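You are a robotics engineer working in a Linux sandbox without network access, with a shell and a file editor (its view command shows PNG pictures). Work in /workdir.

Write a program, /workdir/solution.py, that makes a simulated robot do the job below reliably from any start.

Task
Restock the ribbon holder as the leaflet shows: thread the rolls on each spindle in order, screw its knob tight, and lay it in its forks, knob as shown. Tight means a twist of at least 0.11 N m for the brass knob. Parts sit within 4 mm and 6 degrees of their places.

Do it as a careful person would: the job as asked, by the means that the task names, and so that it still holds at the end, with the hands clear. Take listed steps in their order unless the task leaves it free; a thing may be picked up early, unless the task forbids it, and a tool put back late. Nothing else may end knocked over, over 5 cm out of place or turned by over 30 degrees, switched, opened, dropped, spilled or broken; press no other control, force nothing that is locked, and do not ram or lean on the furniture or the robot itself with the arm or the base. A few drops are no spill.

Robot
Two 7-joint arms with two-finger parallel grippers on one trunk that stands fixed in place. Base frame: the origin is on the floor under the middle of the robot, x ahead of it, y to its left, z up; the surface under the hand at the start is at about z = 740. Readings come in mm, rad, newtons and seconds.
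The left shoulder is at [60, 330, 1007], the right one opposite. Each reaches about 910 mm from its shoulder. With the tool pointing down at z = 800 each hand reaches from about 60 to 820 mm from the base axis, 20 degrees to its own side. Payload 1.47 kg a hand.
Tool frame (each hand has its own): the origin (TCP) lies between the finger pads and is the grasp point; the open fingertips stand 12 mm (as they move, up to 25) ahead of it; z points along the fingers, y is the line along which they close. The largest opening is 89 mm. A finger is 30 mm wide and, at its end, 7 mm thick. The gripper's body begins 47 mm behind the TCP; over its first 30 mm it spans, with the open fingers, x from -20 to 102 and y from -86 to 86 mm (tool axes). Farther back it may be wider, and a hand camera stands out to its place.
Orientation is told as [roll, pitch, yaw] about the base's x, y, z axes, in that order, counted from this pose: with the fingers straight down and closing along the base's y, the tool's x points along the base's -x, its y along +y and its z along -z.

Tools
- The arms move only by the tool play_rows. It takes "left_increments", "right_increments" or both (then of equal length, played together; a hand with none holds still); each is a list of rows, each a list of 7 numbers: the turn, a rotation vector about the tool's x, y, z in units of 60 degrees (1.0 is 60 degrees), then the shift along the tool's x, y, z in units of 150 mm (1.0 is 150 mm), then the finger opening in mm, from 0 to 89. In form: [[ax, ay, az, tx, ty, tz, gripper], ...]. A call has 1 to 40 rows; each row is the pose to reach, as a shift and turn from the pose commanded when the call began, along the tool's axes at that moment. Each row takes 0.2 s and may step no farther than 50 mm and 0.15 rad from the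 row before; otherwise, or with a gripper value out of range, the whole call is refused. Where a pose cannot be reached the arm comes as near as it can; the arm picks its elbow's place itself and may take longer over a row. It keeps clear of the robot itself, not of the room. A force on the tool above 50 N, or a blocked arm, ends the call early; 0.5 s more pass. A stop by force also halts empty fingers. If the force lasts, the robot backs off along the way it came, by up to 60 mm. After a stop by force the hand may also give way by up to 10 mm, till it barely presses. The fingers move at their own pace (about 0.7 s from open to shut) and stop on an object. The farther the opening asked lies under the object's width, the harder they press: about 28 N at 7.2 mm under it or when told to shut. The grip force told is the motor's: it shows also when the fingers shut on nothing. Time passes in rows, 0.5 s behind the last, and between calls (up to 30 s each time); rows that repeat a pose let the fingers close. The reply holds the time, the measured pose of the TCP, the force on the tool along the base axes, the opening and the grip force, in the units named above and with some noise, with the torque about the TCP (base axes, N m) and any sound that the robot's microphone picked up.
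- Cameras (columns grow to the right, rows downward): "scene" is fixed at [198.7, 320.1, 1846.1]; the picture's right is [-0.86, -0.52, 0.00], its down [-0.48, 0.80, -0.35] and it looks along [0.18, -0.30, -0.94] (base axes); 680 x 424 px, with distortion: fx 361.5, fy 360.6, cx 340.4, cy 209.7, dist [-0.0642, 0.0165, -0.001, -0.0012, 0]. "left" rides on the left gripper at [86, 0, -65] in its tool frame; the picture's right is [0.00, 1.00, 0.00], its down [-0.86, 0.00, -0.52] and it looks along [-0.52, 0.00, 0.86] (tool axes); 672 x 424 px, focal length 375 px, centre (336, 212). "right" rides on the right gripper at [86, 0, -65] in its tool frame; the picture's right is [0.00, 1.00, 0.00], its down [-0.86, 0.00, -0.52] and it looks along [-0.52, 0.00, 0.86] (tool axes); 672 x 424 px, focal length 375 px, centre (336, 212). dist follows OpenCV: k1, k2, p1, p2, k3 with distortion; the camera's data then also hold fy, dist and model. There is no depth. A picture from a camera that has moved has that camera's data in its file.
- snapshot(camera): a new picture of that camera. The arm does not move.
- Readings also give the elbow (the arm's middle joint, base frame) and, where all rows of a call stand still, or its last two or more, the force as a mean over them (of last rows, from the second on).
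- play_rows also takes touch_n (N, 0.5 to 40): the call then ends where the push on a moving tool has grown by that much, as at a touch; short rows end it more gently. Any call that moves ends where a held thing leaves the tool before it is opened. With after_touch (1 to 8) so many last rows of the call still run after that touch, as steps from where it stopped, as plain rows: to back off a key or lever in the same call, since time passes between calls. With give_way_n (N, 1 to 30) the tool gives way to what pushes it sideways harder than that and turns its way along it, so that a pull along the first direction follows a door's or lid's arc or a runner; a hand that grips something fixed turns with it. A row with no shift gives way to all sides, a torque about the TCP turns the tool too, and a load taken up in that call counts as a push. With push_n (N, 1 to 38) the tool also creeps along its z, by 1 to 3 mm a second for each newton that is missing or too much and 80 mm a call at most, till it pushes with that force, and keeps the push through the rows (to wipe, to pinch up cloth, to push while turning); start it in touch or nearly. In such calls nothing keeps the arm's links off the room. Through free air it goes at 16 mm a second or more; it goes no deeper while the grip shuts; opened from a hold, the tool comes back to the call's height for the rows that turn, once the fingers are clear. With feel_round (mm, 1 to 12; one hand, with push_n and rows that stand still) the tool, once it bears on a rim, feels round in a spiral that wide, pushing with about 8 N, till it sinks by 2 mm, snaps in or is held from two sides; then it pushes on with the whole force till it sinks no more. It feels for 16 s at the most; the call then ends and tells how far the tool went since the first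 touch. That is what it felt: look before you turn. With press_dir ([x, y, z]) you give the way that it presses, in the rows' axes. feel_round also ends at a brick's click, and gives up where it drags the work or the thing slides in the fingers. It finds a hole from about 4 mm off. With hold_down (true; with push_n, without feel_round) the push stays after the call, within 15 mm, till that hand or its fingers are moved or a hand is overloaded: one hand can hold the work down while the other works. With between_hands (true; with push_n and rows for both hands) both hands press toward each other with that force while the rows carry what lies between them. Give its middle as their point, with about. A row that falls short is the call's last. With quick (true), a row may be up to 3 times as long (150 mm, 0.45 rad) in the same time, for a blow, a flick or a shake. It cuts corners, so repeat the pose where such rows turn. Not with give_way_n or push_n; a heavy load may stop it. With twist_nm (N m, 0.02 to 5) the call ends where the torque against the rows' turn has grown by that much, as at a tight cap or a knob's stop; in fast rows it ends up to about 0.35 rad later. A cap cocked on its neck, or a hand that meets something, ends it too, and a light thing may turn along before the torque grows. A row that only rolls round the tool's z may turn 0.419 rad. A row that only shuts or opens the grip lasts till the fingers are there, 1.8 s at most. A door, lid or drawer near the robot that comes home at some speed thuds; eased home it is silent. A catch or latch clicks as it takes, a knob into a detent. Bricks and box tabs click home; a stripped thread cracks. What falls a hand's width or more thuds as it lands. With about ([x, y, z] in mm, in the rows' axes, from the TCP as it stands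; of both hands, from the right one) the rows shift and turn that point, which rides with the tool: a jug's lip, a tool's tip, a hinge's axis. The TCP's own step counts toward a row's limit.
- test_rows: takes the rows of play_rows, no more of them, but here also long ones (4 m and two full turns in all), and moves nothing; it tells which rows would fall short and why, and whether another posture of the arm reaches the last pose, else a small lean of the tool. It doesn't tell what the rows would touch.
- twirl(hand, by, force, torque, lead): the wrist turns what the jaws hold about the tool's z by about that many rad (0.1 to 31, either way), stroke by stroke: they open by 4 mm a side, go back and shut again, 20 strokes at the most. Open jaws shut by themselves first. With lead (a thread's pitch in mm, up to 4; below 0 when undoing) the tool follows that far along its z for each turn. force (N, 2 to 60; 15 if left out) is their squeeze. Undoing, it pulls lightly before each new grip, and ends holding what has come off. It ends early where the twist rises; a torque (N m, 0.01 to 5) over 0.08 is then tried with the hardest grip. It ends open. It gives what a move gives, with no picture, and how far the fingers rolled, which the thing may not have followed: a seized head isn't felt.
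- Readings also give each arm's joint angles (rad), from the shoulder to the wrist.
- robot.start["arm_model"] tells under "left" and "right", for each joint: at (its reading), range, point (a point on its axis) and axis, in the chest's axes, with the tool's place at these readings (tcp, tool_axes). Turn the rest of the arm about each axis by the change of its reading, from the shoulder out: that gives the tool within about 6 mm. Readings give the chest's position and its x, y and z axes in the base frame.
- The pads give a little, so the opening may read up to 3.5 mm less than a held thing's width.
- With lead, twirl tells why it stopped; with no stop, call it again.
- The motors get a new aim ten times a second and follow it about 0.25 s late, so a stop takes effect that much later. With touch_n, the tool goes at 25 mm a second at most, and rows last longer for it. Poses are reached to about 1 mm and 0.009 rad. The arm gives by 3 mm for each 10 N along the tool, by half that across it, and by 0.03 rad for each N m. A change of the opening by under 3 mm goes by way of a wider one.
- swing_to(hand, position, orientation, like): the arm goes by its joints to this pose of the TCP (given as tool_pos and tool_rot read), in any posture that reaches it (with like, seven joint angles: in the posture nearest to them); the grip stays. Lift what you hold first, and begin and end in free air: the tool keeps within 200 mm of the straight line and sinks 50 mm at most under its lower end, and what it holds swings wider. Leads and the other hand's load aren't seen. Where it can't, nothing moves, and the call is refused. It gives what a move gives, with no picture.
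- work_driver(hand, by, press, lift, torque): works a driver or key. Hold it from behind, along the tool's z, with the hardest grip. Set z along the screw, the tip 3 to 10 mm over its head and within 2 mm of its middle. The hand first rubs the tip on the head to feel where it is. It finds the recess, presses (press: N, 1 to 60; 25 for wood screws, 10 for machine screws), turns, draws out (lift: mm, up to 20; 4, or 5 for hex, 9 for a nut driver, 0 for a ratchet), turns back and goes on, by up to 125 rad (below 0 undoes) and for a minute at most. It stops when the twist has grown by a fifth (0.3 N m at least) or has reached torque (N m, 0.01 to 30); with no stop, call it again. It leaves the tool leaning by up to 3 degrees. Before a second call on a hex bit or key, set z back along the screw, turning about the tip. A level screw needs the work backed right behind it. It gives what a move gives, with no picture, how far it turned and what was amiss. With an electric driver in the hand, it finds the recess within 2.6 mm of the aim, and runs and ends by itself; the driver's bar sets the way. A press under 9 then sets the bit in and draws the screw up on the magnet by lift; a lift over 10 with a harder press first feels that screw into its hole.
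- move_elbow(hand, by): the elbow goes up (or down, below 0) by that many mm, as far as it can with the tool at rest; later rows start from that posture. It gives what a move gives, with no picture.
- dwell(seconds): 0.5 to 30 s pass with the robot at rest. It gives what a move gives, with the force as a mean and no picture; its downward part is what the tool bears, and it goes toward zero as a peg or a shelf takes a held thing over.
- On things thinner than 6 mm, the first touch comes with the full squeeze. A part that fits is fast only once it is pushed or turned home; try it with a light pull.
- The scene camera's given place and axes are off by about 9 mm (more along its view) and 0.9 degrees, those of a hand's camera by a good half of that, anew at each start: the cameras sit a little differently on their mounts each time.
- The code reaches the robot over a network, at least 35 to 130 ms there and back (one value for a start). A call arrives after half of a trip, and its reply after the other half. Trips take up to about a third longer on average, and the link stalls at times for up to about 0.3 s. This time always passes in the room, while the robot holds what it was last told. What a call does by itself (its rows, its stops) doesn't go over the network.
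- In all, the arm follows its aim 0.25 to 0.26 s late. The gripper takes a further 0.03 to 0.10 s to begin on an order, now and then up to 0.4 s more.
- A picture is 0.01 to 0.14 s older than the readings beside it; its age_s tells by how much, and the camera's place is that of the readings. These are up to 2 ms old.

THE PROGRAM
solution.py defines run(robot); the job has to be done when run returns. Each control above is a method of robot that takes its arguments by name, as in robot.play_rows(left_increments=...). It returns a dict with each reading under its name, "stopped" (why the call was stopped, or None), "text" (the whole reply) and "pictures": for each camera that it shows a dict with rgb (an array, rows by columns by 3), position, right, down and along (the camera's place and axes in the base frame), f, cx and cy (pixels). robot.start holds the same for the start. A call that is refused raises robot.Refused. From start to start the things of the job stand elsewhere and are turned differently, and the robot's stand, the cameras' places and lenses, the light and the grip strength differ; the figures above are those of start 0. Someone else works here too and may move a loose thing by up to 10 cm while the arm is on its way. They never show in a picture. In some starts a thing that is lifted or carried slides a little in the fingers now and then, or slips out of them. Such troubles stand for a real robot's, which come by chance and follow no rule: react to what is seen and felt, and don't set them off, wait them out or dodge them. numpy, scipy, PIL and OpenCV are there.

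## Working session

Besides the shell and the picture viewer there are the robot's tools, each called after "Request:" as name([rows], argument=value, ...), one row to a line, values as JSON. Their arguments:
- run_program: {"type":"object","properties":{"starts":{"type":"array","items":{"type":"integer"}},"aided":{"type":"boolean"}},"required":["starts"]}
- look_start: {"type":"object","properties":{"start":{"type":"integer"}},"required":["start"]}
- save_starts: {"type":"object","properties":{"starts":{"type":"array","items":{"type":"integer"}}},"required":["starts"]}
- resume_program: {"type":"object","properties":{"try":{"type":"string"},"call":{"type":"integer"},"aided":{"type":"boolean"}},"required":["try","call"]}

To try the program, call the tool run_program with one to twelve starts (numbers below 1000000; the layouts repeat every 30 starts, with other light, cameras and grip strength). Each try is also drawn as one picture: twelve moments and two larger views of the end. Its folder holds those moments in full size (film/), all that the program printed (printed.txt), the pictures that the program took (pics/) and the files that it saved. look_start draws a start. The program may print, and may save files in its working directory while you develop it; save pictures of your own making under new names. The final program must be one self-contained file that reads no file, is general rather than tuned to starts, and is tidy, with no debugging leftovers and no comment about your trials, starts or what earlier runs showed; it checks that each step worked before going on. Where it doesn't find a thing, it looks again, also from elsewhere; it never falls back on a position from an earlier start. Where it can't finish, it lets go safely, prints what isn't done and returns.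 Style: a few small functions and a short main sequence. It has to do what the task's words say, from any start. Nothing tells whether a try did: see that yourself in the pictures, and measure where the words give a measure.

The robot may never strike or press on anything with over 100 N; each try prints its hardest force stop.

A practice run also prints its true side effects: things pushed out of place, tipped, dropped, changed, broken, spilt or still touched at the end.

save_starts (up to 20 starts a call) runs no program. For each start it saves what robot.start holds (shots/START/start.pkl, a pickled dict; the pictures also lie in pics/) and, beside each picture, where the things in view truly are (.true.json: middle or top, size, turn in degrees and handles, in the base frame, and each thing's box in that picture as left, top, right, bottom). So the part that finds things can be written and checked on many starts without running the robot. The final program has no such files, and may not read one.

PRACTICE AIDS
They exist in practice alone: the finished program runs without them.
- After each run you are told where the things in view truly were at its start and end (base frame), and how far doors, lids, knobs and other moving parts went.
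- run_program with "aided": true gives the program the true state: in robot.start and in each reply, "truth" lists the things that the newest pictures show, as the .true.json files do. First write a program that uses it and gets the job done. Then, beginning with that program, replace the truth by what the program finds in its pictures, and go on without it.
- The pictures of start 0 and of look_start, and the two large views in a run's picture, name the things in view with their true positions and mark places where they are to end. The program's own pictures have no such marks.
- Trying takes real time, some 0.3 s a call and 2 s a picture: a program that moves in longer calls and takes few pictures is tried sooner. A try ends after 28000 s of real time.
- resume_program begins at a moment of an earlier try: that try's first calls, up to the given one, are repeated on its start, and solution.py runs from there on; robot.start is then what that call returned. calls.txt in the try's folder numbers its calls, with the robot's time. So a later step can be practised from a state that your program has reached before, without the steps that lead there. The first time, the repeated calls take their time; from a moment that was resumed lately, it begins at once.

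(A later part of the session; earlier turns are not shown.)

Request:
run_program(starts=[124,125,126,127,128,129,130,131,132,133,134,135], aided=false)

```text
start 124: the program ran to its end; ended at 1188 s after 448 calls; force stops 0; side effects: none; picture: runs/035_start124/film.png
truly, at the start (base frame, mm): silver spindle middle [694.0, 263.0, 831.0], turned 86.0 degrees; narrow ribbon roll middle [875.0, 429.0, 750.0], turned 165.0 degrees; narrow ribbon roll middle [594.0, 323.0, 750.0], turned -140.0 degrees; narrow ribbon roll middle [763.0, 286.0, 750.0], turned -2.0 degrees; narrow ribbon roll middle [572.0, 484.0, 750.0], turned 43.0 degrees; narrow ribbon roll middle [782.0, 400.0, 750.0], turned 42.0 degrees; narrow ribbon roll middle [519.0, 91.0, 750.0], turned 180.0 degrees; narrow ribbon roll middle [681.0, 353.0, 750.0], turned 63.0 degrees; silver spindle middle [582.0, -251.0, 831.0], turned 20.0 degrees; wide ribbon roll middle [668.0, -354.0, 754.0], turned 142.0 degrees; wide ribbon roll middle [754.0, -226.0, 754.0], turned 96.0 degrees; wide ribbon roll middle [701.0, -145.0, 754.0], turned -8.0 degrees; wide ribbon roll middle [618.0, -125.0, 754.0], turned -11.0 degrees; wide ribbon roll middle [514.0, -67.0, 754.0], turned 109.0 degrees; brass knob middle [669.0, 202.0, 756.0], turned -157.0 degrees; brass knob middle [668.0, 91.0, 756.0], turned 66.0 degrees
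truly, at the end (base frame, mm): silver spindle middle [731.0, 78.0, 798.0], turned 0.0 degrees; narrow ribbon roll middle [730.0, 132.0, 796.0], turned 0.0 degrees; narrow ribbon roll middle [731.0, 112.0, 796.0], turned -180.0 degrees; narrow ribbon roll middle [731.0, 93.0, 796.0], turned 6.0 degrees; narrow ribbon roll middle [731.0, 73.0, 796.0], turned 0.0 degrees; narrow ribbon roll middle [731.0, 54.0, 796.0], turned 0.0 degrees; narrow ribbon roll middle [731.0, 34.0, 796.0], turned -180.0 degrees; narrow ribbon roll middle [730.0, 14.0, 796.0], turned 0.0 degrees; silver spindle middle [810.0, 78.0, 838.0], turned 0.0 degrees; wide ribbon roll middle [810.0, 128.0, 836.0], turned 180.0 degrees; wide ribbon roll middle [811.0, 100.0, 836.0], turned -180.0 degrees; wide ribbon roll middle [810.0, 72.0, 836.0], turned 0.0 degrees; wide ribbon roll middle [810.0, 45.0, 836.0], turned 0.0 degrees; wide ribbon roll middle [810.0, 17.0, 836.0], turned -180.0 degrees; brass knob middle [730.0, -19.0, 798.0], turned -180.0 degrees; brass knob middle [810.0, -19.0, 838.0], turned 0.0 degrees
lay_spindle: the spindle does not sink into its forks
lay_spindle: the left hand did not get where it was sent
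thread_roll: the teal slipped out of the fingers

start 125: the program ran to its end; ended at 1074 s after 387 calls; force stops 0; side effects: none; picture: runs/035_start125/film.png
truly, at the start (base frame, mm): silver spindle middle [505.0, 93.0, 831.0], turned -170.0 degrees; narrow ribbon roll middle [385.0, 14.0, 750.0], turned 73.0 degrees; narrow ribbon roll middle [391.0, 343.0, 750.0], turned 106.0 degrees; narrow ribbon roll middle [536.0, 274.0, 750.0], turned 128.0 degrees; narrow ribbon roll middle [508.0, 175.0, 750.0], turned -37.0 degrees; narrow ribbon roll middle [372.0, 218.0, 750.0], turned -147.0 degrees; narrow ribbon roll middle [367.0, 105.0, 750.0], turned 16.0 degrees; narrow ribbon roll middle [666.0, 277.0, 750.0], turned 180.0 degrees; silver spindle middle [377.0, -117.0, 831.0], turned 88.0 degrees; wide ribbon roll middle [414.0, -360.0, 754.0], turned 176.0 degrees; wide ribbon roll middle [461.0, -204.0, 754.0], turned -113.0 degrees; wide ribbon roll middle [673.0, -368.0, 754.0], turned -29.0 degrees; wide ribbon roll middle [625.0, -249.0, 754.0], turned 173.0 degrees; wide ribbon roll middle [513.0, -362.0, 754.0], turned 43.0 degrees; brass knob middle [642.0, 205.0, 756.0], turned -2.0 degrees; brass knob middle [529.0, -104.0, 756.0], turned 59.0 degrees
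truly, at the end (base frame, mm): silver spindle middle [580.0, -21.0, 798.0], turned -180.0 degrees; narrow ribbon roll middle [580.0, 33.0, 796.0], turned -180.0 degrees; narrow ribbon roll middle [580.0, 13.0, 796.0], turned 1.0 degrees; narrow ribbon roll middle [580.0, -6.0, 796.0], turned -180.0 degrees; narrow ribbon roll middle [580.0, -26.0, 796.0], turned 0.0 degrees; narrow ribbon roll middle [580.0, -46.0, 796.0], turned -180.0 degrees; narrow ribbon roll middle [580.0, -65.0, 796.0], turned 0.0 degrees; narrow ribbon roll middle [580.0, -85.0, 796.0], turned -180.0 degrees; silver spindle middle [660.0, -21.0, 838.0], turned 0.0 degrees; wide ribbon roll middle [659.0, 29.0, 836.0], turned -179.0 degrees; wide ribbon roll middle [660.0, 1.0, 836.0], turned -179.0 degrees; wide ribbon roll middle [660.0, -27.0, 836.0], turned -179.0 degrees; wide ribbon roll middle [660.0, -56.0, 836.0], turned -179.0 degrees; wide ribbon roll middle [660.0, -84.0, 836.0], turned 1.0 degrees; brass knob middle [580.0, -118.0, 798.0], turned 0.0 degrees; brass knob middle [660.0, -118.0, 838.0], turned 0.0 degrees
thread_roll: the fingers did not close on the orange

start 126: the program ran to its end; ended at 1076 s after 378 calls; force stops 0; side effects: none; picture: runs/035_start126/film.png
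truly, at the start (base frame, mm): silver spindle middle [671.0, 153.0, 831.0], turned 5.0 degrees; narrow ribbon roll middle [434.0, 354.0, 750.0], turned -143.0 degrees; narrow ribbon roll middle [420.0, 504.0, 750.0], turned 72.0 degrees; narrow ribbon roll middle [523.0, 258.0, 750.0], turned -83.0 degrees; narrow ribbon roll middle [511.0, 523.0, 750.0], turned 20.0 degrees; narrow ribbon roll middle [619.0, 274.0, 750.0], turned -94.0 degrees; narrow ribbon roll middle [304.0, 343.0, 750.0], turned -157.0 degrees; narrow ribbon roll middle [524.0, 372.0, 750.0], turned 60.0 degrees; silver spindle middle [363.0, 4.0, 831.0], turned -35.0 degrees; wide ribbon roll middle [374.0, -263.0, 754.0], turned -127.0 degrees; wide ribbon roll middle [338.0, -101.0, 754.0], turned 60.0 degrees; wide ribbon roll middle [499.0, -242.0, 754.0], turned 22.0 degrees; wide ribbon roll middle [427.0, -124.0, 754.0], turned -94.0 degrees; wide ribbon roll middle [528.0, -147.0, 754.0], turned 85.0 degrees; brass knob middle [343.0, 73.0, 756.0], turned 60.0 degrees; brass knob middle [340.0, -184.0, 756.0], turned -7.0 degrees
truly, at the end (base frame, mm): silver spindle middle [610.0, 78.0, 838.0], turned 0.0 degrees; narrow ribbon roll middle [529.0, 132.0, 796.0], turned 180.0 degrees; narrow ribbon roll middle [529.0, 113.0, 796.0], turned 0.0 degrees; narrow ribbon roll middle [529.0, 93.0, 796.0], turned 180.0 degrees; narrow ribbon roll middle [529.0, 74.0, 796.0], turned 0.0 degrees; narrow ribbon roll middle [529.0, 54.0, 796.0], turned 180.0 degrees; narrow ribbon roll middle [529.0, 34.0, 796.0], turned 180.0 degrees; narrow ribbon roll middle [529.0, 15.0, 796.0], turned 0.0 degrees; silver spindle middle [529.0, 79.0, 798.0], turned 0.0 degrees; wide ribbon roll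 middle [609.0, 128.0, 836.0], turned -180.0 degrees; wide ribbon roll middle [610.0, 100.0, 836.0], turned 0.0 degrees; wide ribbon roll middle [609.0, 72.0, 836.0], turned 0.0 degrees; wide ribbon roll middle [610.0, 44.0, 836.0], turned -180.0 degrees; wide ribbon roll middle [610.0, 16.0, 836.0], turned 0.0 degrees; brass knob middle [529.0, -18.0, 798.0], turned -180.0 degrees; brass knob middle [610.0, -19.0, 838.0], turned -180.0 degrees

start 127: the program ran to its end; ended at 1037 s after 365 calls; force stops 0; side effects: none; picture: runs/035_start127/film.png
truly, at the start (base frame, mm): silver spindle middle [443.0, 359.0, 831.0], turned -22.0 degrees; narrow ribbon roll middle [639.0, 476.0, 750.0], turned -6.0 degrees; narrow ribbon roll middle [606.0, 365.0, 750.0], turned -176.0 degrees; narrow ribbon roll middle [724.0, 223.0, 750.0], turned 38.0 degrees; narrow ribbon roll middle [618.0, 207.0, 750.0], turned -19.0 degrees; narrow ribbon roll middle [855.0, 256.0, 750.0], turned -140.0 degrees; narrow ribbon roll middle [475.0, 200.0, 750.0], turned -97.0 degrees; narrow ribbon roll middle [713.0, 353.0, 750.0], turned -6.0 degrees; silver spindle middle [566.0, 281.0, 831.0], turned 108.0 degrees; wide ribbon roll middle [666.0, -379.0, 754.0], turned -117.0 degrees; wide ribbon roll middle [515.0, -191.0, 754.0], turned 46.0 degrees; wide ribbon roll middle [700.0, -276.0, 754.0], turned 112.0 degrees; wide ribbon roll middle [505.0, -318.0, 754.0], turned -149.0 degrees; wide ribbon roll middle [630.0, -135.0, 754.0], turned 2.0 degrees; brass knob middle [481.0, 424.0, 756.0], turned -110.0 degrees; brass knob middle [441.0, -61.0, 756.0], turned 21.0 degrees
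truly, at the end (base frame, mm): silver spindle middle [760.0, 29.0, 838.0], turned 0.0 degrees; narrow ribbon roll middle [681.0, 82.0, 796.0], turned 0.0 degrees; narrow ribbon roll middle [680.0, 63.0, 796.0], turned -180.0 degrees; narrow ribbon roll middle [681.0, 43.0, 796.0], turned 0.0 degrees; narrow ribbon roll middle [681.0, 24.0, 796.0], turned -180.0 degrees; narrow ribbon roll middle [680.0, 4.0, 796.0], turned -180.0 degrees; narrow ribbon roll middle [680.0, -16.0, 796.0], turned -180.0 degrees; narrow ribbon roll middle [680.0, -35.0, 796.0], turned -180.0 degrees; silver spindle middle [680.0, 29.0, 798.0], turned 0.0 degrees; wide ribbon roll middle [760.0, 78.0, 836.0], turned -180.0 degrees; wide ribbon roll middle [761.0, 50.0, 836.0], turned 0.0 degrees; wide ribbon roll middle [760.0, 23.0, 836.0], turned -179.0 degrees; wide ribbon roll middle [761.0, -5.0, 836.0], turned -180.0 degrees; wide ribbon roll middle [761.0, -33.0, 836.0], turned 0.0 degrees; brass knob middle [761.0, -69.0, 838.0], turned -180.0 degrees; brass knob middle [681.0, -68.0, 798.0], turned 0.0 degrees

start 128: the program ran to its end; ended at 1092 s after 414 calls; force stops 0; side effects: none; picture: runs/035_start128/film.png
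truly, at the start (base frame, mm): silver spindle middle [410.0, -220.0, 831.0], turned -143.0 degrees; narrow ribbon roll middle [440.0, 350.0, 750.0], turned 31.0 degrees; narrow ribbon roll middle [643.0, 273.0, 750.0], turned 5.0 degrees; narrow ribbon roll middle [582.0, 478.0, 750.0], turned -18.0 degrees; narrow ribbon roll middle [613.0, 130.0, 750.0], turned -97.0 degrees; narrow ribbon roll middle [699.0, 182.0, 750.0], turned -150.0 degrees; narrow ribbon roll middle [529.0, 303.0, 750.0], turned 73.0 degrees; narrow ribbon roll middle [496.0, 210.0, 750.0], turned 91.0 degrees; silver spindle middle [434.0, -423.0, 831.0], turned 146.0 degrees; wide ribbon roll middle [659.0, -280.0, 754.0], turned -5.0 degrees; wide ribbon roll middle [422.0, 70.0, 754.0], turned 143.0 degrees; wide ribbon roll middle [756.0, -185.0, 754.0], turned -60.0 degrees; wide ribbon roll middle [488.0, -324.0, 754.0], turned -78.0 degrees; wide ribbon roll middle [494.0, -206.0, 754.0], turned -164.0 degrees; brass knob middle [575.0, -47.0, 756.0], turned 157.0 degrees; brass knob middle [440.0, -45.0, 756.0], turned -42.0 degrees
truly, at the end (base frame, mm): silver spindle middle [629.0, -22.0, 798.0], turned -180.0 degrees; narrow ribbon roll middle [629.0, 32.0, 796.0], turned -180.0 degrees; narrow ribbon roll middle [629.0, 12.0, 796.0], turned 1.0 degrees; narrow ribbon roll middle [629.0, -7.0, 796.0], turned -180.0 degrees; narrow ribbon roll middle [629.0, -27.0, 796.0], turned -180.0 degrees; narrow ribbon roll middle [629.0, -46.0, 796.0], turned -179.0 degrees; narrow ribbon roll middle [629.0, -66.0, 796.0], turned 0.0 degrees; narrow ribbon roll middle [629.0, -86.0, 796.0], turned 0.0 degrees; silver spindle middle [709.0, -20.0, 838.0], turned 0.0 degrees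; wide ribbon roll middle [709.0, 30.0, 836.0], turned 180.0 degrees; wide ribbon roll middle [709.0, 2.0, 836.0], turned 0.0 degrees; wide ribbon roll middle [709.0, -26.0, 836.0], turned 180.0 degrees; wide ribbon roll middle [709.0, -56.0, 836.0], turned 180.0 degrees; wide ribbon roll middle [709.0, -83.0, 836.0], turned 0.0 degrees; brass knob middle [709.0, -117.0, 838.0], turned 0.0 degrees; brass knob middle [630.0, -119.0, 798.0], turned -180.0 degrees
screw_knob: the knob has shifted in the fingers

start 129: the program ran to its end; ended at 1155 s after 442 calls; force stops 0; side effects: none; picture: runs/035_start129/film.png
truly, at the start (base frame, mm): silver spindle middle [459.0, 247.0, 831.0], turned -172.0 degrees; narrow ribbon roll middle [624.0, 558.0, 750.0], turned 152.0 degrees; narrow ribbon roll middle [441.0, 503.0, 750.0], turned -164.0 degrees; narrow ribbon roll middle [435.0, 101.0, 750.0], turned -131.0 degrees; narrow ribbon roll middle [572.0, 277.0, 750.0], turned -122.0 degrees; narrow ribbon roll middle [475.0, 325.0, 750.0], turned -117.0 degrees; narrow ribbon roll middle [472.0, 418.0, 750.0], turned -172.0 degrees; narrow ribbon roll middle [616.0, 382.0, 750.0], turned 42.0 degrees; silver spindle middle [621.0, -278.0, 831.0], turned -130.0 degrees; wide ribbon roll middle [733.0, -211.0, 754.0], turned 63.0 degrees; wide ribbon roll middle [555.0, -41.0, 754.0], turned 53.0 degrees; wide ribbon roll middle [812.0, -78.0, 754.0], turned -7.0 degrees; wide ribbon roll middle [505.0, -151.0, 754.0], turned -22.0 degrees; wide ribbon roll middle [698.0, -83.0, 754.0], turned -104.0 degrees; brass knob middle [413.0, 585.0, 756.0], turned 64.0 degrees; brass knob middle [465.0, -74.0, 756.0], turned -120.0 degrees
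truly, at the end (base frame, mm): silver spindle middle [629.0, 128.0, 798.0], turned 180.0 degrees; narrow ribbon roll middle [629.0, 182.0, 796.0], turned 0.0 degrees; narrow ribbon roll middle [629.0, 163.0, 796.0], turned 180.0 degrees; narrow ribbon roll middle [629.0, 143.0, 796.0], turned -179.0 degrees; narrow ribbon roll middle [629.0, 123.0, 796.0], turned 180.0 degrees; narrow ribbon roll middle [629.0, 104.0, 796.0], turned 180.0 degrees; narrow ribbon roll middle [629.0, 84.0, 796.0], turned 180.0 degrees; narrow ribbon roll middle [629.0, 65.0, 796.0], turned 0.0 degrees; silver spindle middle [711.0, 130.0, 838.0], turned 2.0 degrees; wide ribbon roll middle [711.0, 180.0, 836.0], turned 0.0 degrees; wide ribbon roll middle [711.0, 152.0, 836.0], turned 0.0 degrees; wide ribbon roll middle [711.0, 124.0, 836.0], turned 0.0 degrees; wide ribbon roll middle [711.0, 95.0, 836.0], turned 0.0 degrees; wide ribbon roll middle [711.0, 67.0, 836.0], turned 179.0 degrees; brass knob middle [711.0, 33.0, 838.0], turned 0.0 degrees; brass knob middle [629.0, 31.0, 798.0], turned 180.0 degrees

start 130: the program ran to its end; ended at 1056 s after 391 calls; force stops 0; side effects: none; picture: runs/035_start130/film.png
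truly, at the start (base frame, mm): silver spindle middle [665.0, 264.0, 831.0], turned -10.0 degrees; narrow ribbon roll middle [449.0, 360.0, 750.0], turned 70.0 degrees; narrow ribbon roll middle [599.0, 167.0, 750.0], turned 13.0 degrees; narrow ribbon roll middle [575.0, 381.0, 750.0], turned -4.0 degrees; narrow ribbon roll middle [450.0, 258.0, 750.0], turned -112.0 degrees; narrow ribbon roll middle [667.0, 454.0, 750.0], turned 41.0 degrees; narrow ribbon roll middle [560.0, 251.0, 750.0], turned -143.0 degrees; narrow ribbon roll middle [774.0, 204.0, 750.0], turned 141.0 degrees; silver spindle middle [414.0, -64.0, 831.0], turned 124.0 degrees; wide ribbon roll middle [580.0, -290.0, 754.0], turned 143.0 degrees; wide ribbon roll middle [430.0, -287.0, 754.0], turned -65.0 degrees; wide ribbon roll middle [559.0, -182.0, 754.0], turned -110.0 degrees; wide ribbon roll middle [746.0, -150.0, 754.0], turned 61.0 degrees; wide ribbon roll middle [448.0, -192.0, 754.0], turned -107.0 degrees; brass knob middle [444.0, 40.0, 756.0], turned -96.0 degrees; brass knob middle [466.0, 157.0, 756.0], turned 94.0 degrees
truly, at the end (base frame, mm): silver spindle middle [711.0, 30.0, 838.0], turned 0.0 degrees; narrow ribbon roll middle [630.0, 83.0, 796.0], turned 0.0 degrees; narrow ribbon roll middle [630.0, 64.0, 796.0], turned 0.0 degrees; narrow ribbon roll middle [630.0, 44.0, 796.0], turned 0.0 degrees; narrow ribbon roll middle [630.0, 24.0, 796.0], turned -180.0 degrees; narrow ribbon roll middle [630.0, 5.0, 796.0], turned 0.0 degrees; narrow ribbon roll middle [630.0, -16.0, 796.0], turned 180.0 degrees; narrow ribbon roll middle [631.0, -36.0, 796.0], turned 180.0 degrees; silver spindle middle [630.0, 29.0, 798.0], turned 0.0 degrees; wide ribbon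 roll middle [711.0, 79.0, 836.0], turned -180.0 degrees; wide ribbon roll middle [711.0, 51.0, 836.0], turned 0.0 degrees; wide ribbon roll middle [711.0, 23.0, 836.0], turned -180.0 degrees; wide ribbon roll middle [711.0, -5.0, 836.0], turned 0.0 degrees; wide ribbon roll middle [711.0, -33.0, 836.0], turned 180.0 degrees; brass knob middle [711.0, -68.0, 838.0], turned -180.0 degrees; brass knob middle [630.0, -68.0, 798.0], turned 180.0 degrees

start 131: the program ran to its end; ended at 1041 s after 383 calls; force stops 0; side effects: none; picture: runs/035_start131/film.png
truly, at the start (base frame, mm): silver spindle middle [663.0, -147.0, 831.0], turned 62.0 degrees; narrow ribbon roll middle [600.0, 326.0, 750.0], turned 11.0 degrees; narrow ribbon roll middle [497.0, 244.0, 750.0], turned -54.0 degrees; narrow ribbon roll middle [483.0, 453.0, 750.0], turned -167.0 degrees; narrow ribbon roll middle [594.0, 233.0, 750.0], turned 105.0 degrees; narrow ribbon roll middle [805.0, 204.0, 750.0], turned -88.0 degrees; narrow ribbon roll middle [418.0, 81.0, 750.0], turned -26.0 degrees; narrow ribbon roll middle [686.0, 239.0, 750.0], turned -2.0 degrees; silver spindle middle [520.0, -35.0, 835.0], turned -90.0 degrees; wide ribbon roll middle [568.0, -278.0, 754.0], turned -89.0 degrees; wide ribbon roll middle [450.0, -141.0, 754.0], turned -94.0 degrees; wide ribbon roll middle [516.0, -368.0, 754.0], turned -22.0 degrees; wide ribbon roll middle [423.0, -47.0, 754.0], turned 22.0 degrees; wide ribbon roll middle [575.0, -156.0, 754.0], turned -83.0 degrees; brass knob middle [580.0, -53.0, 756.0], turned -66.0 degrees; brass knob middle [384.0, -136.0, 756.0], turned -100.0 degrees
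truly, at the end (base frame, mm): silver spindle middle [631.0, 29.0, 798.0], turned -180.0 degrees; narrow ribbon roll middle [631.0, 83.0, 796.0], turned 0.0 degrees; narrow ribbon roll middle [631.0, 63.0, 796.0], turned 0.0 degrees; narrow ribbon roll middle [631.0, 43.0, 796.0], turned -180.0 degrees; narrow ribbon roll middle [631.0, 24.0, 796.0], turned 0.0 degrees; narrow ribbon roll middle [631.0, 4.0, 796.0], turned 180.0 degrees; narrow ribbon roll middle [631.0, -15.0, 796.0], turned 0.0 degrees; narrow ribbon roll middle [631.0, -35.0, 796.0], turned 0.0 degrees; silver spindle middle [710.0, 29.0, 838.0], turned -180.0 degrees; wide ribbon roll middle [709.0, 78.0, 836.0], turned -180.0 degrees; wide ribbon roll middle [709.0, 50.0, 836.0], turned -179.0 degrees; wide ribbon roll middle [710.0, 22.0, 836.0], turned -180.0 degrees; wide ribbon roll middle [709.0, -5.0, 836.0], turned -180.0 degrees; wide ribbon roll middle [710.0, -34.0, 836.0], turned -180.0 degrees; brass knob middle [710.0, -69.0, 838.0], turned -180.0 degrees; brass knob middle [631.0, -68.0, 798.0], turned 180.0 degrees

start 132: the program ran to its end; ended at 1069 s after 393 calls; force stops 0; side effects: none; picture: runs/035_start132/film.png
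truly, at the start (base frame, mm): silver spindle middle [371.0, 100.0, 831.0], turned 54.0 degrees; narrow ribbon roll middle [474.0, 390.0, 750.0], turned -61.0 degrees; narrow ribbon roll middle [581.0, 568.0, 750.0], turned 101.0 degrees; narrow ribbon roll middle [377.0, 375.0, 750.0], turned -176.0 degrees; narrow ribbon roll middle [371.0, 275.0, 750.0], turned -84.0 degrees; narrow ribbon roll middle [725.0, 415.0, 750.0], turned -143.0 degrees; narrow ribbon roll middle [488.0, 303.0, 750.0], turned 170.0 degrees; narrow ribbon roll middle [402.0, 514.0, 750.0], turned 5.0 degrees; silver spindle middle [688.0, 293.0, 831.0], turned -134.0 degrees; wide ribbon roll middle [570.0, -212.0, 754.0], turned 14.0 degrees; wide ribbon roll middle [459.0, -55.0, 754.0], turned 154.0 degrees; wide ribbon roll middle [457.0, -150.0, 754.0], turned 76.0 degrees; wide ribbon roll middle [500.0, -308.0, 754.0], turned -168.0 degrees; wide ribbon roll middle [630.0, -114.0, 754.0], turned 6.0 degrees; brass knob middle [585.0, 314.0, 756.0], turned 171.0 degrees; brass knob middle [530.0, 124.0, 756.0], turned -58.0 degrees
truly, at the end (base frame, mm): silver spindle middle [581.0, 128.0, 798.0], turned 0.0 degrees; narrow ribbon roll middle [581.0, 182.0, 796.0], turned 0.0 degrees; narrow ribbon roll middle [581.0, 163.0, 796.0], turned 0.0 degrees; narrow ribbon roll middle [581.0, 143.0, 796.0], turned -180.0 degrees; narrow ribbon roll middle [581.0, 123.0, 796.0], turned 0.0 degrees; narrow ribbon roll middle [581.0, 104.0, 796.0], turned -180.0 degrees; narrow ribbon roll middle [581.0, 84.0, 796.0], turned -180.0 degrees; narrow ribbon roll middle [581.0, 64.0, 796.0], turned 0.0 degrees; silver spindle middle [661.0, 129.0, 838.0], turned -180.0 degrees; wide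 ribbon roll middle [660.0, 178.0, 836.0], turned -180.0 degrees; wide ribbon roll middle [661.0, 151.0, 836.0], turned -180.0 degrees; wide ribbon roll middle [661.0, 123.0, 836.0], turned -180.0 degrees; wide ribbon roll middle [661.0, 95.0, 836.0], turned 0.0 degrees; wide ribbon roll middle [661.0, 67.0, 836.0], turned 0.0 degrees; brass knob middle [581.0, 31.0, 798.0], turned -180.0 degrees; brass knob middle [661.0, 32.0, 838.0], turned -180.0 degrees

start 133: the program ran to its end; ended at 1032 s after 366 calls; force stops 0; side effects: none; picture: runs/035_start133/film.png
truly, at the start (base frame, mm): silver spindle middle [484.0, 178.0, 831.0], turned 168.0 degrees; narrow ribbon roll middle [582.0, 483.0, 750.0], turned 142.0 degrees; narrow ribbon roll middle [710.0, 400.0, 750.0], turned -95.0 degrees; narrow ribbon roll middle [717.0, 241.0, 750.0], turned 178.0 degrees; narrow ribbon roll middle [510.0, 370.0, 750.0], turned -31.0 degrees; narrow ribbon roll middle [687.0, 313.0, 750.0], turned 0.0 degrees; narrow ribbon roll middle [578.0, 243.0, 750.0], turned -165.0 degrees; narrow ribbon roll middle [471.0, 90.0, 750.0], turned 52.0 degrees; silver spindle middle [570.0, 15.0, 835.0], turned -90.0 degrees; wide ribbon roll middle [708.0, -172.0, 754.0], turned 43.0 degrees; wide ribbon roll middle [484.0, -162.0, 754.0], turned 4.0 degrees; wide ribbon roll middle [726.0, -277.0, 754.0], turned -95.0 degrees; wide ribbon roll middle [591.0, -295.0, 754.0], turned 36.0 degrees; wide ribbon roll middle [583.0, -112.0, 754.0], turned 22.0 degrees; brass knob middle [792.0, 299.0, 756.0], turned -143.0 degrees; brass knob middle [477.0, -67.0, 756.0], turned 24.0 degrees
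truly, at the end (base frame, mm): silver spindle middle [681.0, 79.0, 798.0], turned -180.0 degrees; narrow ribbon roll middle [681.0, 133.0, 796.0], turned -180.0 degrees; narrow ribbon roll middle [681.0, 113.0, 796.0], turned 180.0 degrees; narrow ribbon roll middle [681.0, 93.0, 796.0], turned -180.0 degrees; narrow ribbon roll middle [681.0, 74.0, 796.0], turned 0.0 degrees; narrow ribbon roll middle [681.0, 54.0, 796.0], turned 0.0 degrees; narrow ribbon roll middle [681.0, 34.0, 796.0], turned 180.0 degrees; narrow ribbon roll middle [681.0, 14.0, 796.0], turned 0.0 degrees; silver spindle middle [761.0, 80.0, 838.0], turned 180.0 degrees; wide ribbon roll middle [760.0, 129.0, 836.0], turned 0.0 degrees; wide ribbon roll middle [761.0, 101.0, 836.0], turned 0.0 degrees; wide ribbon roll middle [760.0, 74.0, 836.0], turned -180.0 degrees; wide ribbon roll middle [761.0, 45.0, 836.0], turned 0.0 degrees; wide ribbon roll middle [761.0, 17.0, 836.0], turned 0.0 degrees; brass knob middle [761.0, -17.0, 838.0], turned -180.0 degrees; brass knob middle [681.0, -18.0, 798.0], turned 0.0 degrees
thread_roll: the teal slipped out of the fingers

start 134: the program ran to its end; ended at 1074 s after 402 calls; force stops 0; side effects: none; picture: runs/035_start134/film.png
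truly, at the start (base frame, mm): silver spindle middle [619.0, -21.0, 831.0], turned 5.0 degrees; narrow ribbon roll middle [626.0, 406.0, 750.0], turned 110.0 degrees; narrow ribbon roll middle [735.0, 428.0, 750.0], turned 99.0 degrees; narrow ribbon roll middle [542.0, 352.0, 750.0], turned -177.0 degrees; narrow ribbon roll middle [658.0, 261.0, 750.0], turned 153.0 degrees; narrow ribbon roll middle [536.0, 630.0, 750.0], turned 151.0 degrees; narrow ribbon roll middle [493.0, 101.0, 750.0], turned 51.0 degrees; narrow ribbon roll middle [526.0, 472.0, 750.0], turned -119.0 degrees; silver spindle middle [622.0, -223.0, 831.0], turned -22.0 degrees; wide ribbon roll middle [752.0, -254.0, 754.0], turned -21.0 degrees; wide ribbon roll middle [482.0, 12.0, 754.0], turned 165.0 degrees; wide ribbon roll middle [743.0, -88.0, 754.0], turned 164.0 degrees; wide ribbon roll middle [508.0, -112.0, 754.0], turned 36.0 degrees; wide ribbon roll middle [613.0, -119.0, 754.0], turned -120.0 degrees; brass knob middle [457.0, 372.0, 756.0], turned -126.0 degrees; brass knob middle [438.0, 196.0, 756.0], turned 57.0 degrees
truly, at the end (base frame, mm): silver spindle middle [681.0, 128.0, 798.0], turned 0.0 degrees; narrow ribbon roll middle [681.0, 182.0, 796.0], turned 0.0 degrees; narrow ribbon roll middle [681.0, 162.0, 796.0], turned 0.0 degrees; narrow ribbon roll middle [681.0, 143.0, 796.0], turned 180.0 degrees; narrow ribbon roll middle [681.0, 123.0, 796.0], turned 180.0 degrees; narrow ribbon roll middle [681.0, 104.0, 796.0], turned -178.0 degrees; narrow ribbon roll middle [681.0, 84.0, 796.0], turned 0.0 degrees; narrow ribbon roll middle [681.0, 64.0, 796.0], turned 180.0 degrees; silver spindle middle [759.0, 130.0, 838.0], turned 0.0 degrees; wide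 ribbon roll middle [759.0, 179.0, 836.0], turned 0.0 degrees; wide ribbon roll middle [759.0, 151.0, 836.0], turned -180.0 degrees; wide ribbon roll middle [759.0, 124.0, 836.0], turned -180.0 degrees; wide ribbon roll middle [759.0, 94.0, 836.0], turned 0.0 degrees; wide ribbon roll middle [759.0, 67.0, 836.0], turned 180.0 degrees; brass knob middle [759.0, 33.0, 838.0], turned -180.0 degrees; brass knob middle [680.0, 31.0, 798.0], turned 0.0 degrees
seat_spindle: the hex head did not sink into its socket

start 135: the program ran to its end; ended at 1183 s after 426 calls; force stops 0; side effects: none; picture: runs/035_start135/film.png
truly, at the start (base frame, mm): silver spindle middle [551.0, 209.0, 831.0], turned -164.0 degrees; narrow ribbon roll middle [631.0, 225.0, 750.0], turned -105.0 degrees; narrow ribbon roll middle [460.0, 435.0, 750.0], turned -99.0 degrees; narrow ribbon roll middle [539.0, 369.0, 750.0], turned 82.0 degrees; narrow ribbon roll middle [620.0, 465.0, 750.0], turned 165.0 degrees; narrow ribbon roll middle [746.0, 446.0, 750.0], turned 148.0 degrees; narrow ribbon roll middle [721.0, 286.0, 750.0], turned 38.0 degrees; narrow ribbon roll middle [458.0, 130.0, 750.0], turned -178.0 degrees; silver spindle middle [536.0, -174.0, 753.0], turned 164.0 degrees; wide ribbon roll middle [473.0, -136.0, 754.0], turned 101.0 degrees; wide ribbon roll middle [528.0, -319.0, 754.0], turned 178.0 degrees; wide ribbon roll middle [818.0, -89.0, 754.0], turned -147.0 degrees; wide ribbon roll middle [590.0, -153.0, 754.0], turned 93.0 degrees; wide ribbon roll middle [716.0, -191.0, 754.0], turned 117.0 degrees; brass knob middle [819.0, 307.0, 756.0], turned -60.0 degrees; brass knob middle [681.0, -277.0, 756.0], turned -108.0 degrees
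truly, at the end (base frame, mm): silver spindle middle [681.0, 78.0, 798.0], turned -180.0 degrees; narrow ribbon roll middle [681.0, 132.0, 796.0], turned 180.0 degrees; narrow ribbon roll middle [681.0, 112.0, 796.0], turned 178.0 degrees; narrow ribbon roll middle [681.0, 93.0, 796.0], turned 0.0 degrees; narrow ribbon roll middle [681.0, 73.0, 796.0], turned -180.0 degrees; narrow ribbon roll middle [681.0, 53.0, 796.0], turned -178.0 degrees; narrow ribbon roll middle [681.0, 34.0, 796.0], turned 0.0 degrees; narrow ribbon roll middle [681.0, 14.0, 796.0], turned -180.0 degrees; silver spindle middle [760.0, 78.0, 838.0], turned 0.0 degrees; wide ribbon roll middle [760.0, 128.0, 836.0], turned 0.0 degrees; wide ribbon roll middle [760.0, 100.0, 836.0], turned -180.0 degrees; wide ribbon roll middle [760.0, 72.0, 836.0], turned -180.0 degrees; wide ribbon roll middle [760.0, 45.0, 836.0], turned 0.0 degrees; wide ribbon roll middle [760.0, 17.0, 836.0], turned 0.0 degrees; brass knob middle [681.0, -19.0, 798.0], turned 0.0 degrees; brass knob middle [760.0, -19.0, 838.0], turned -180.0 degrees
```

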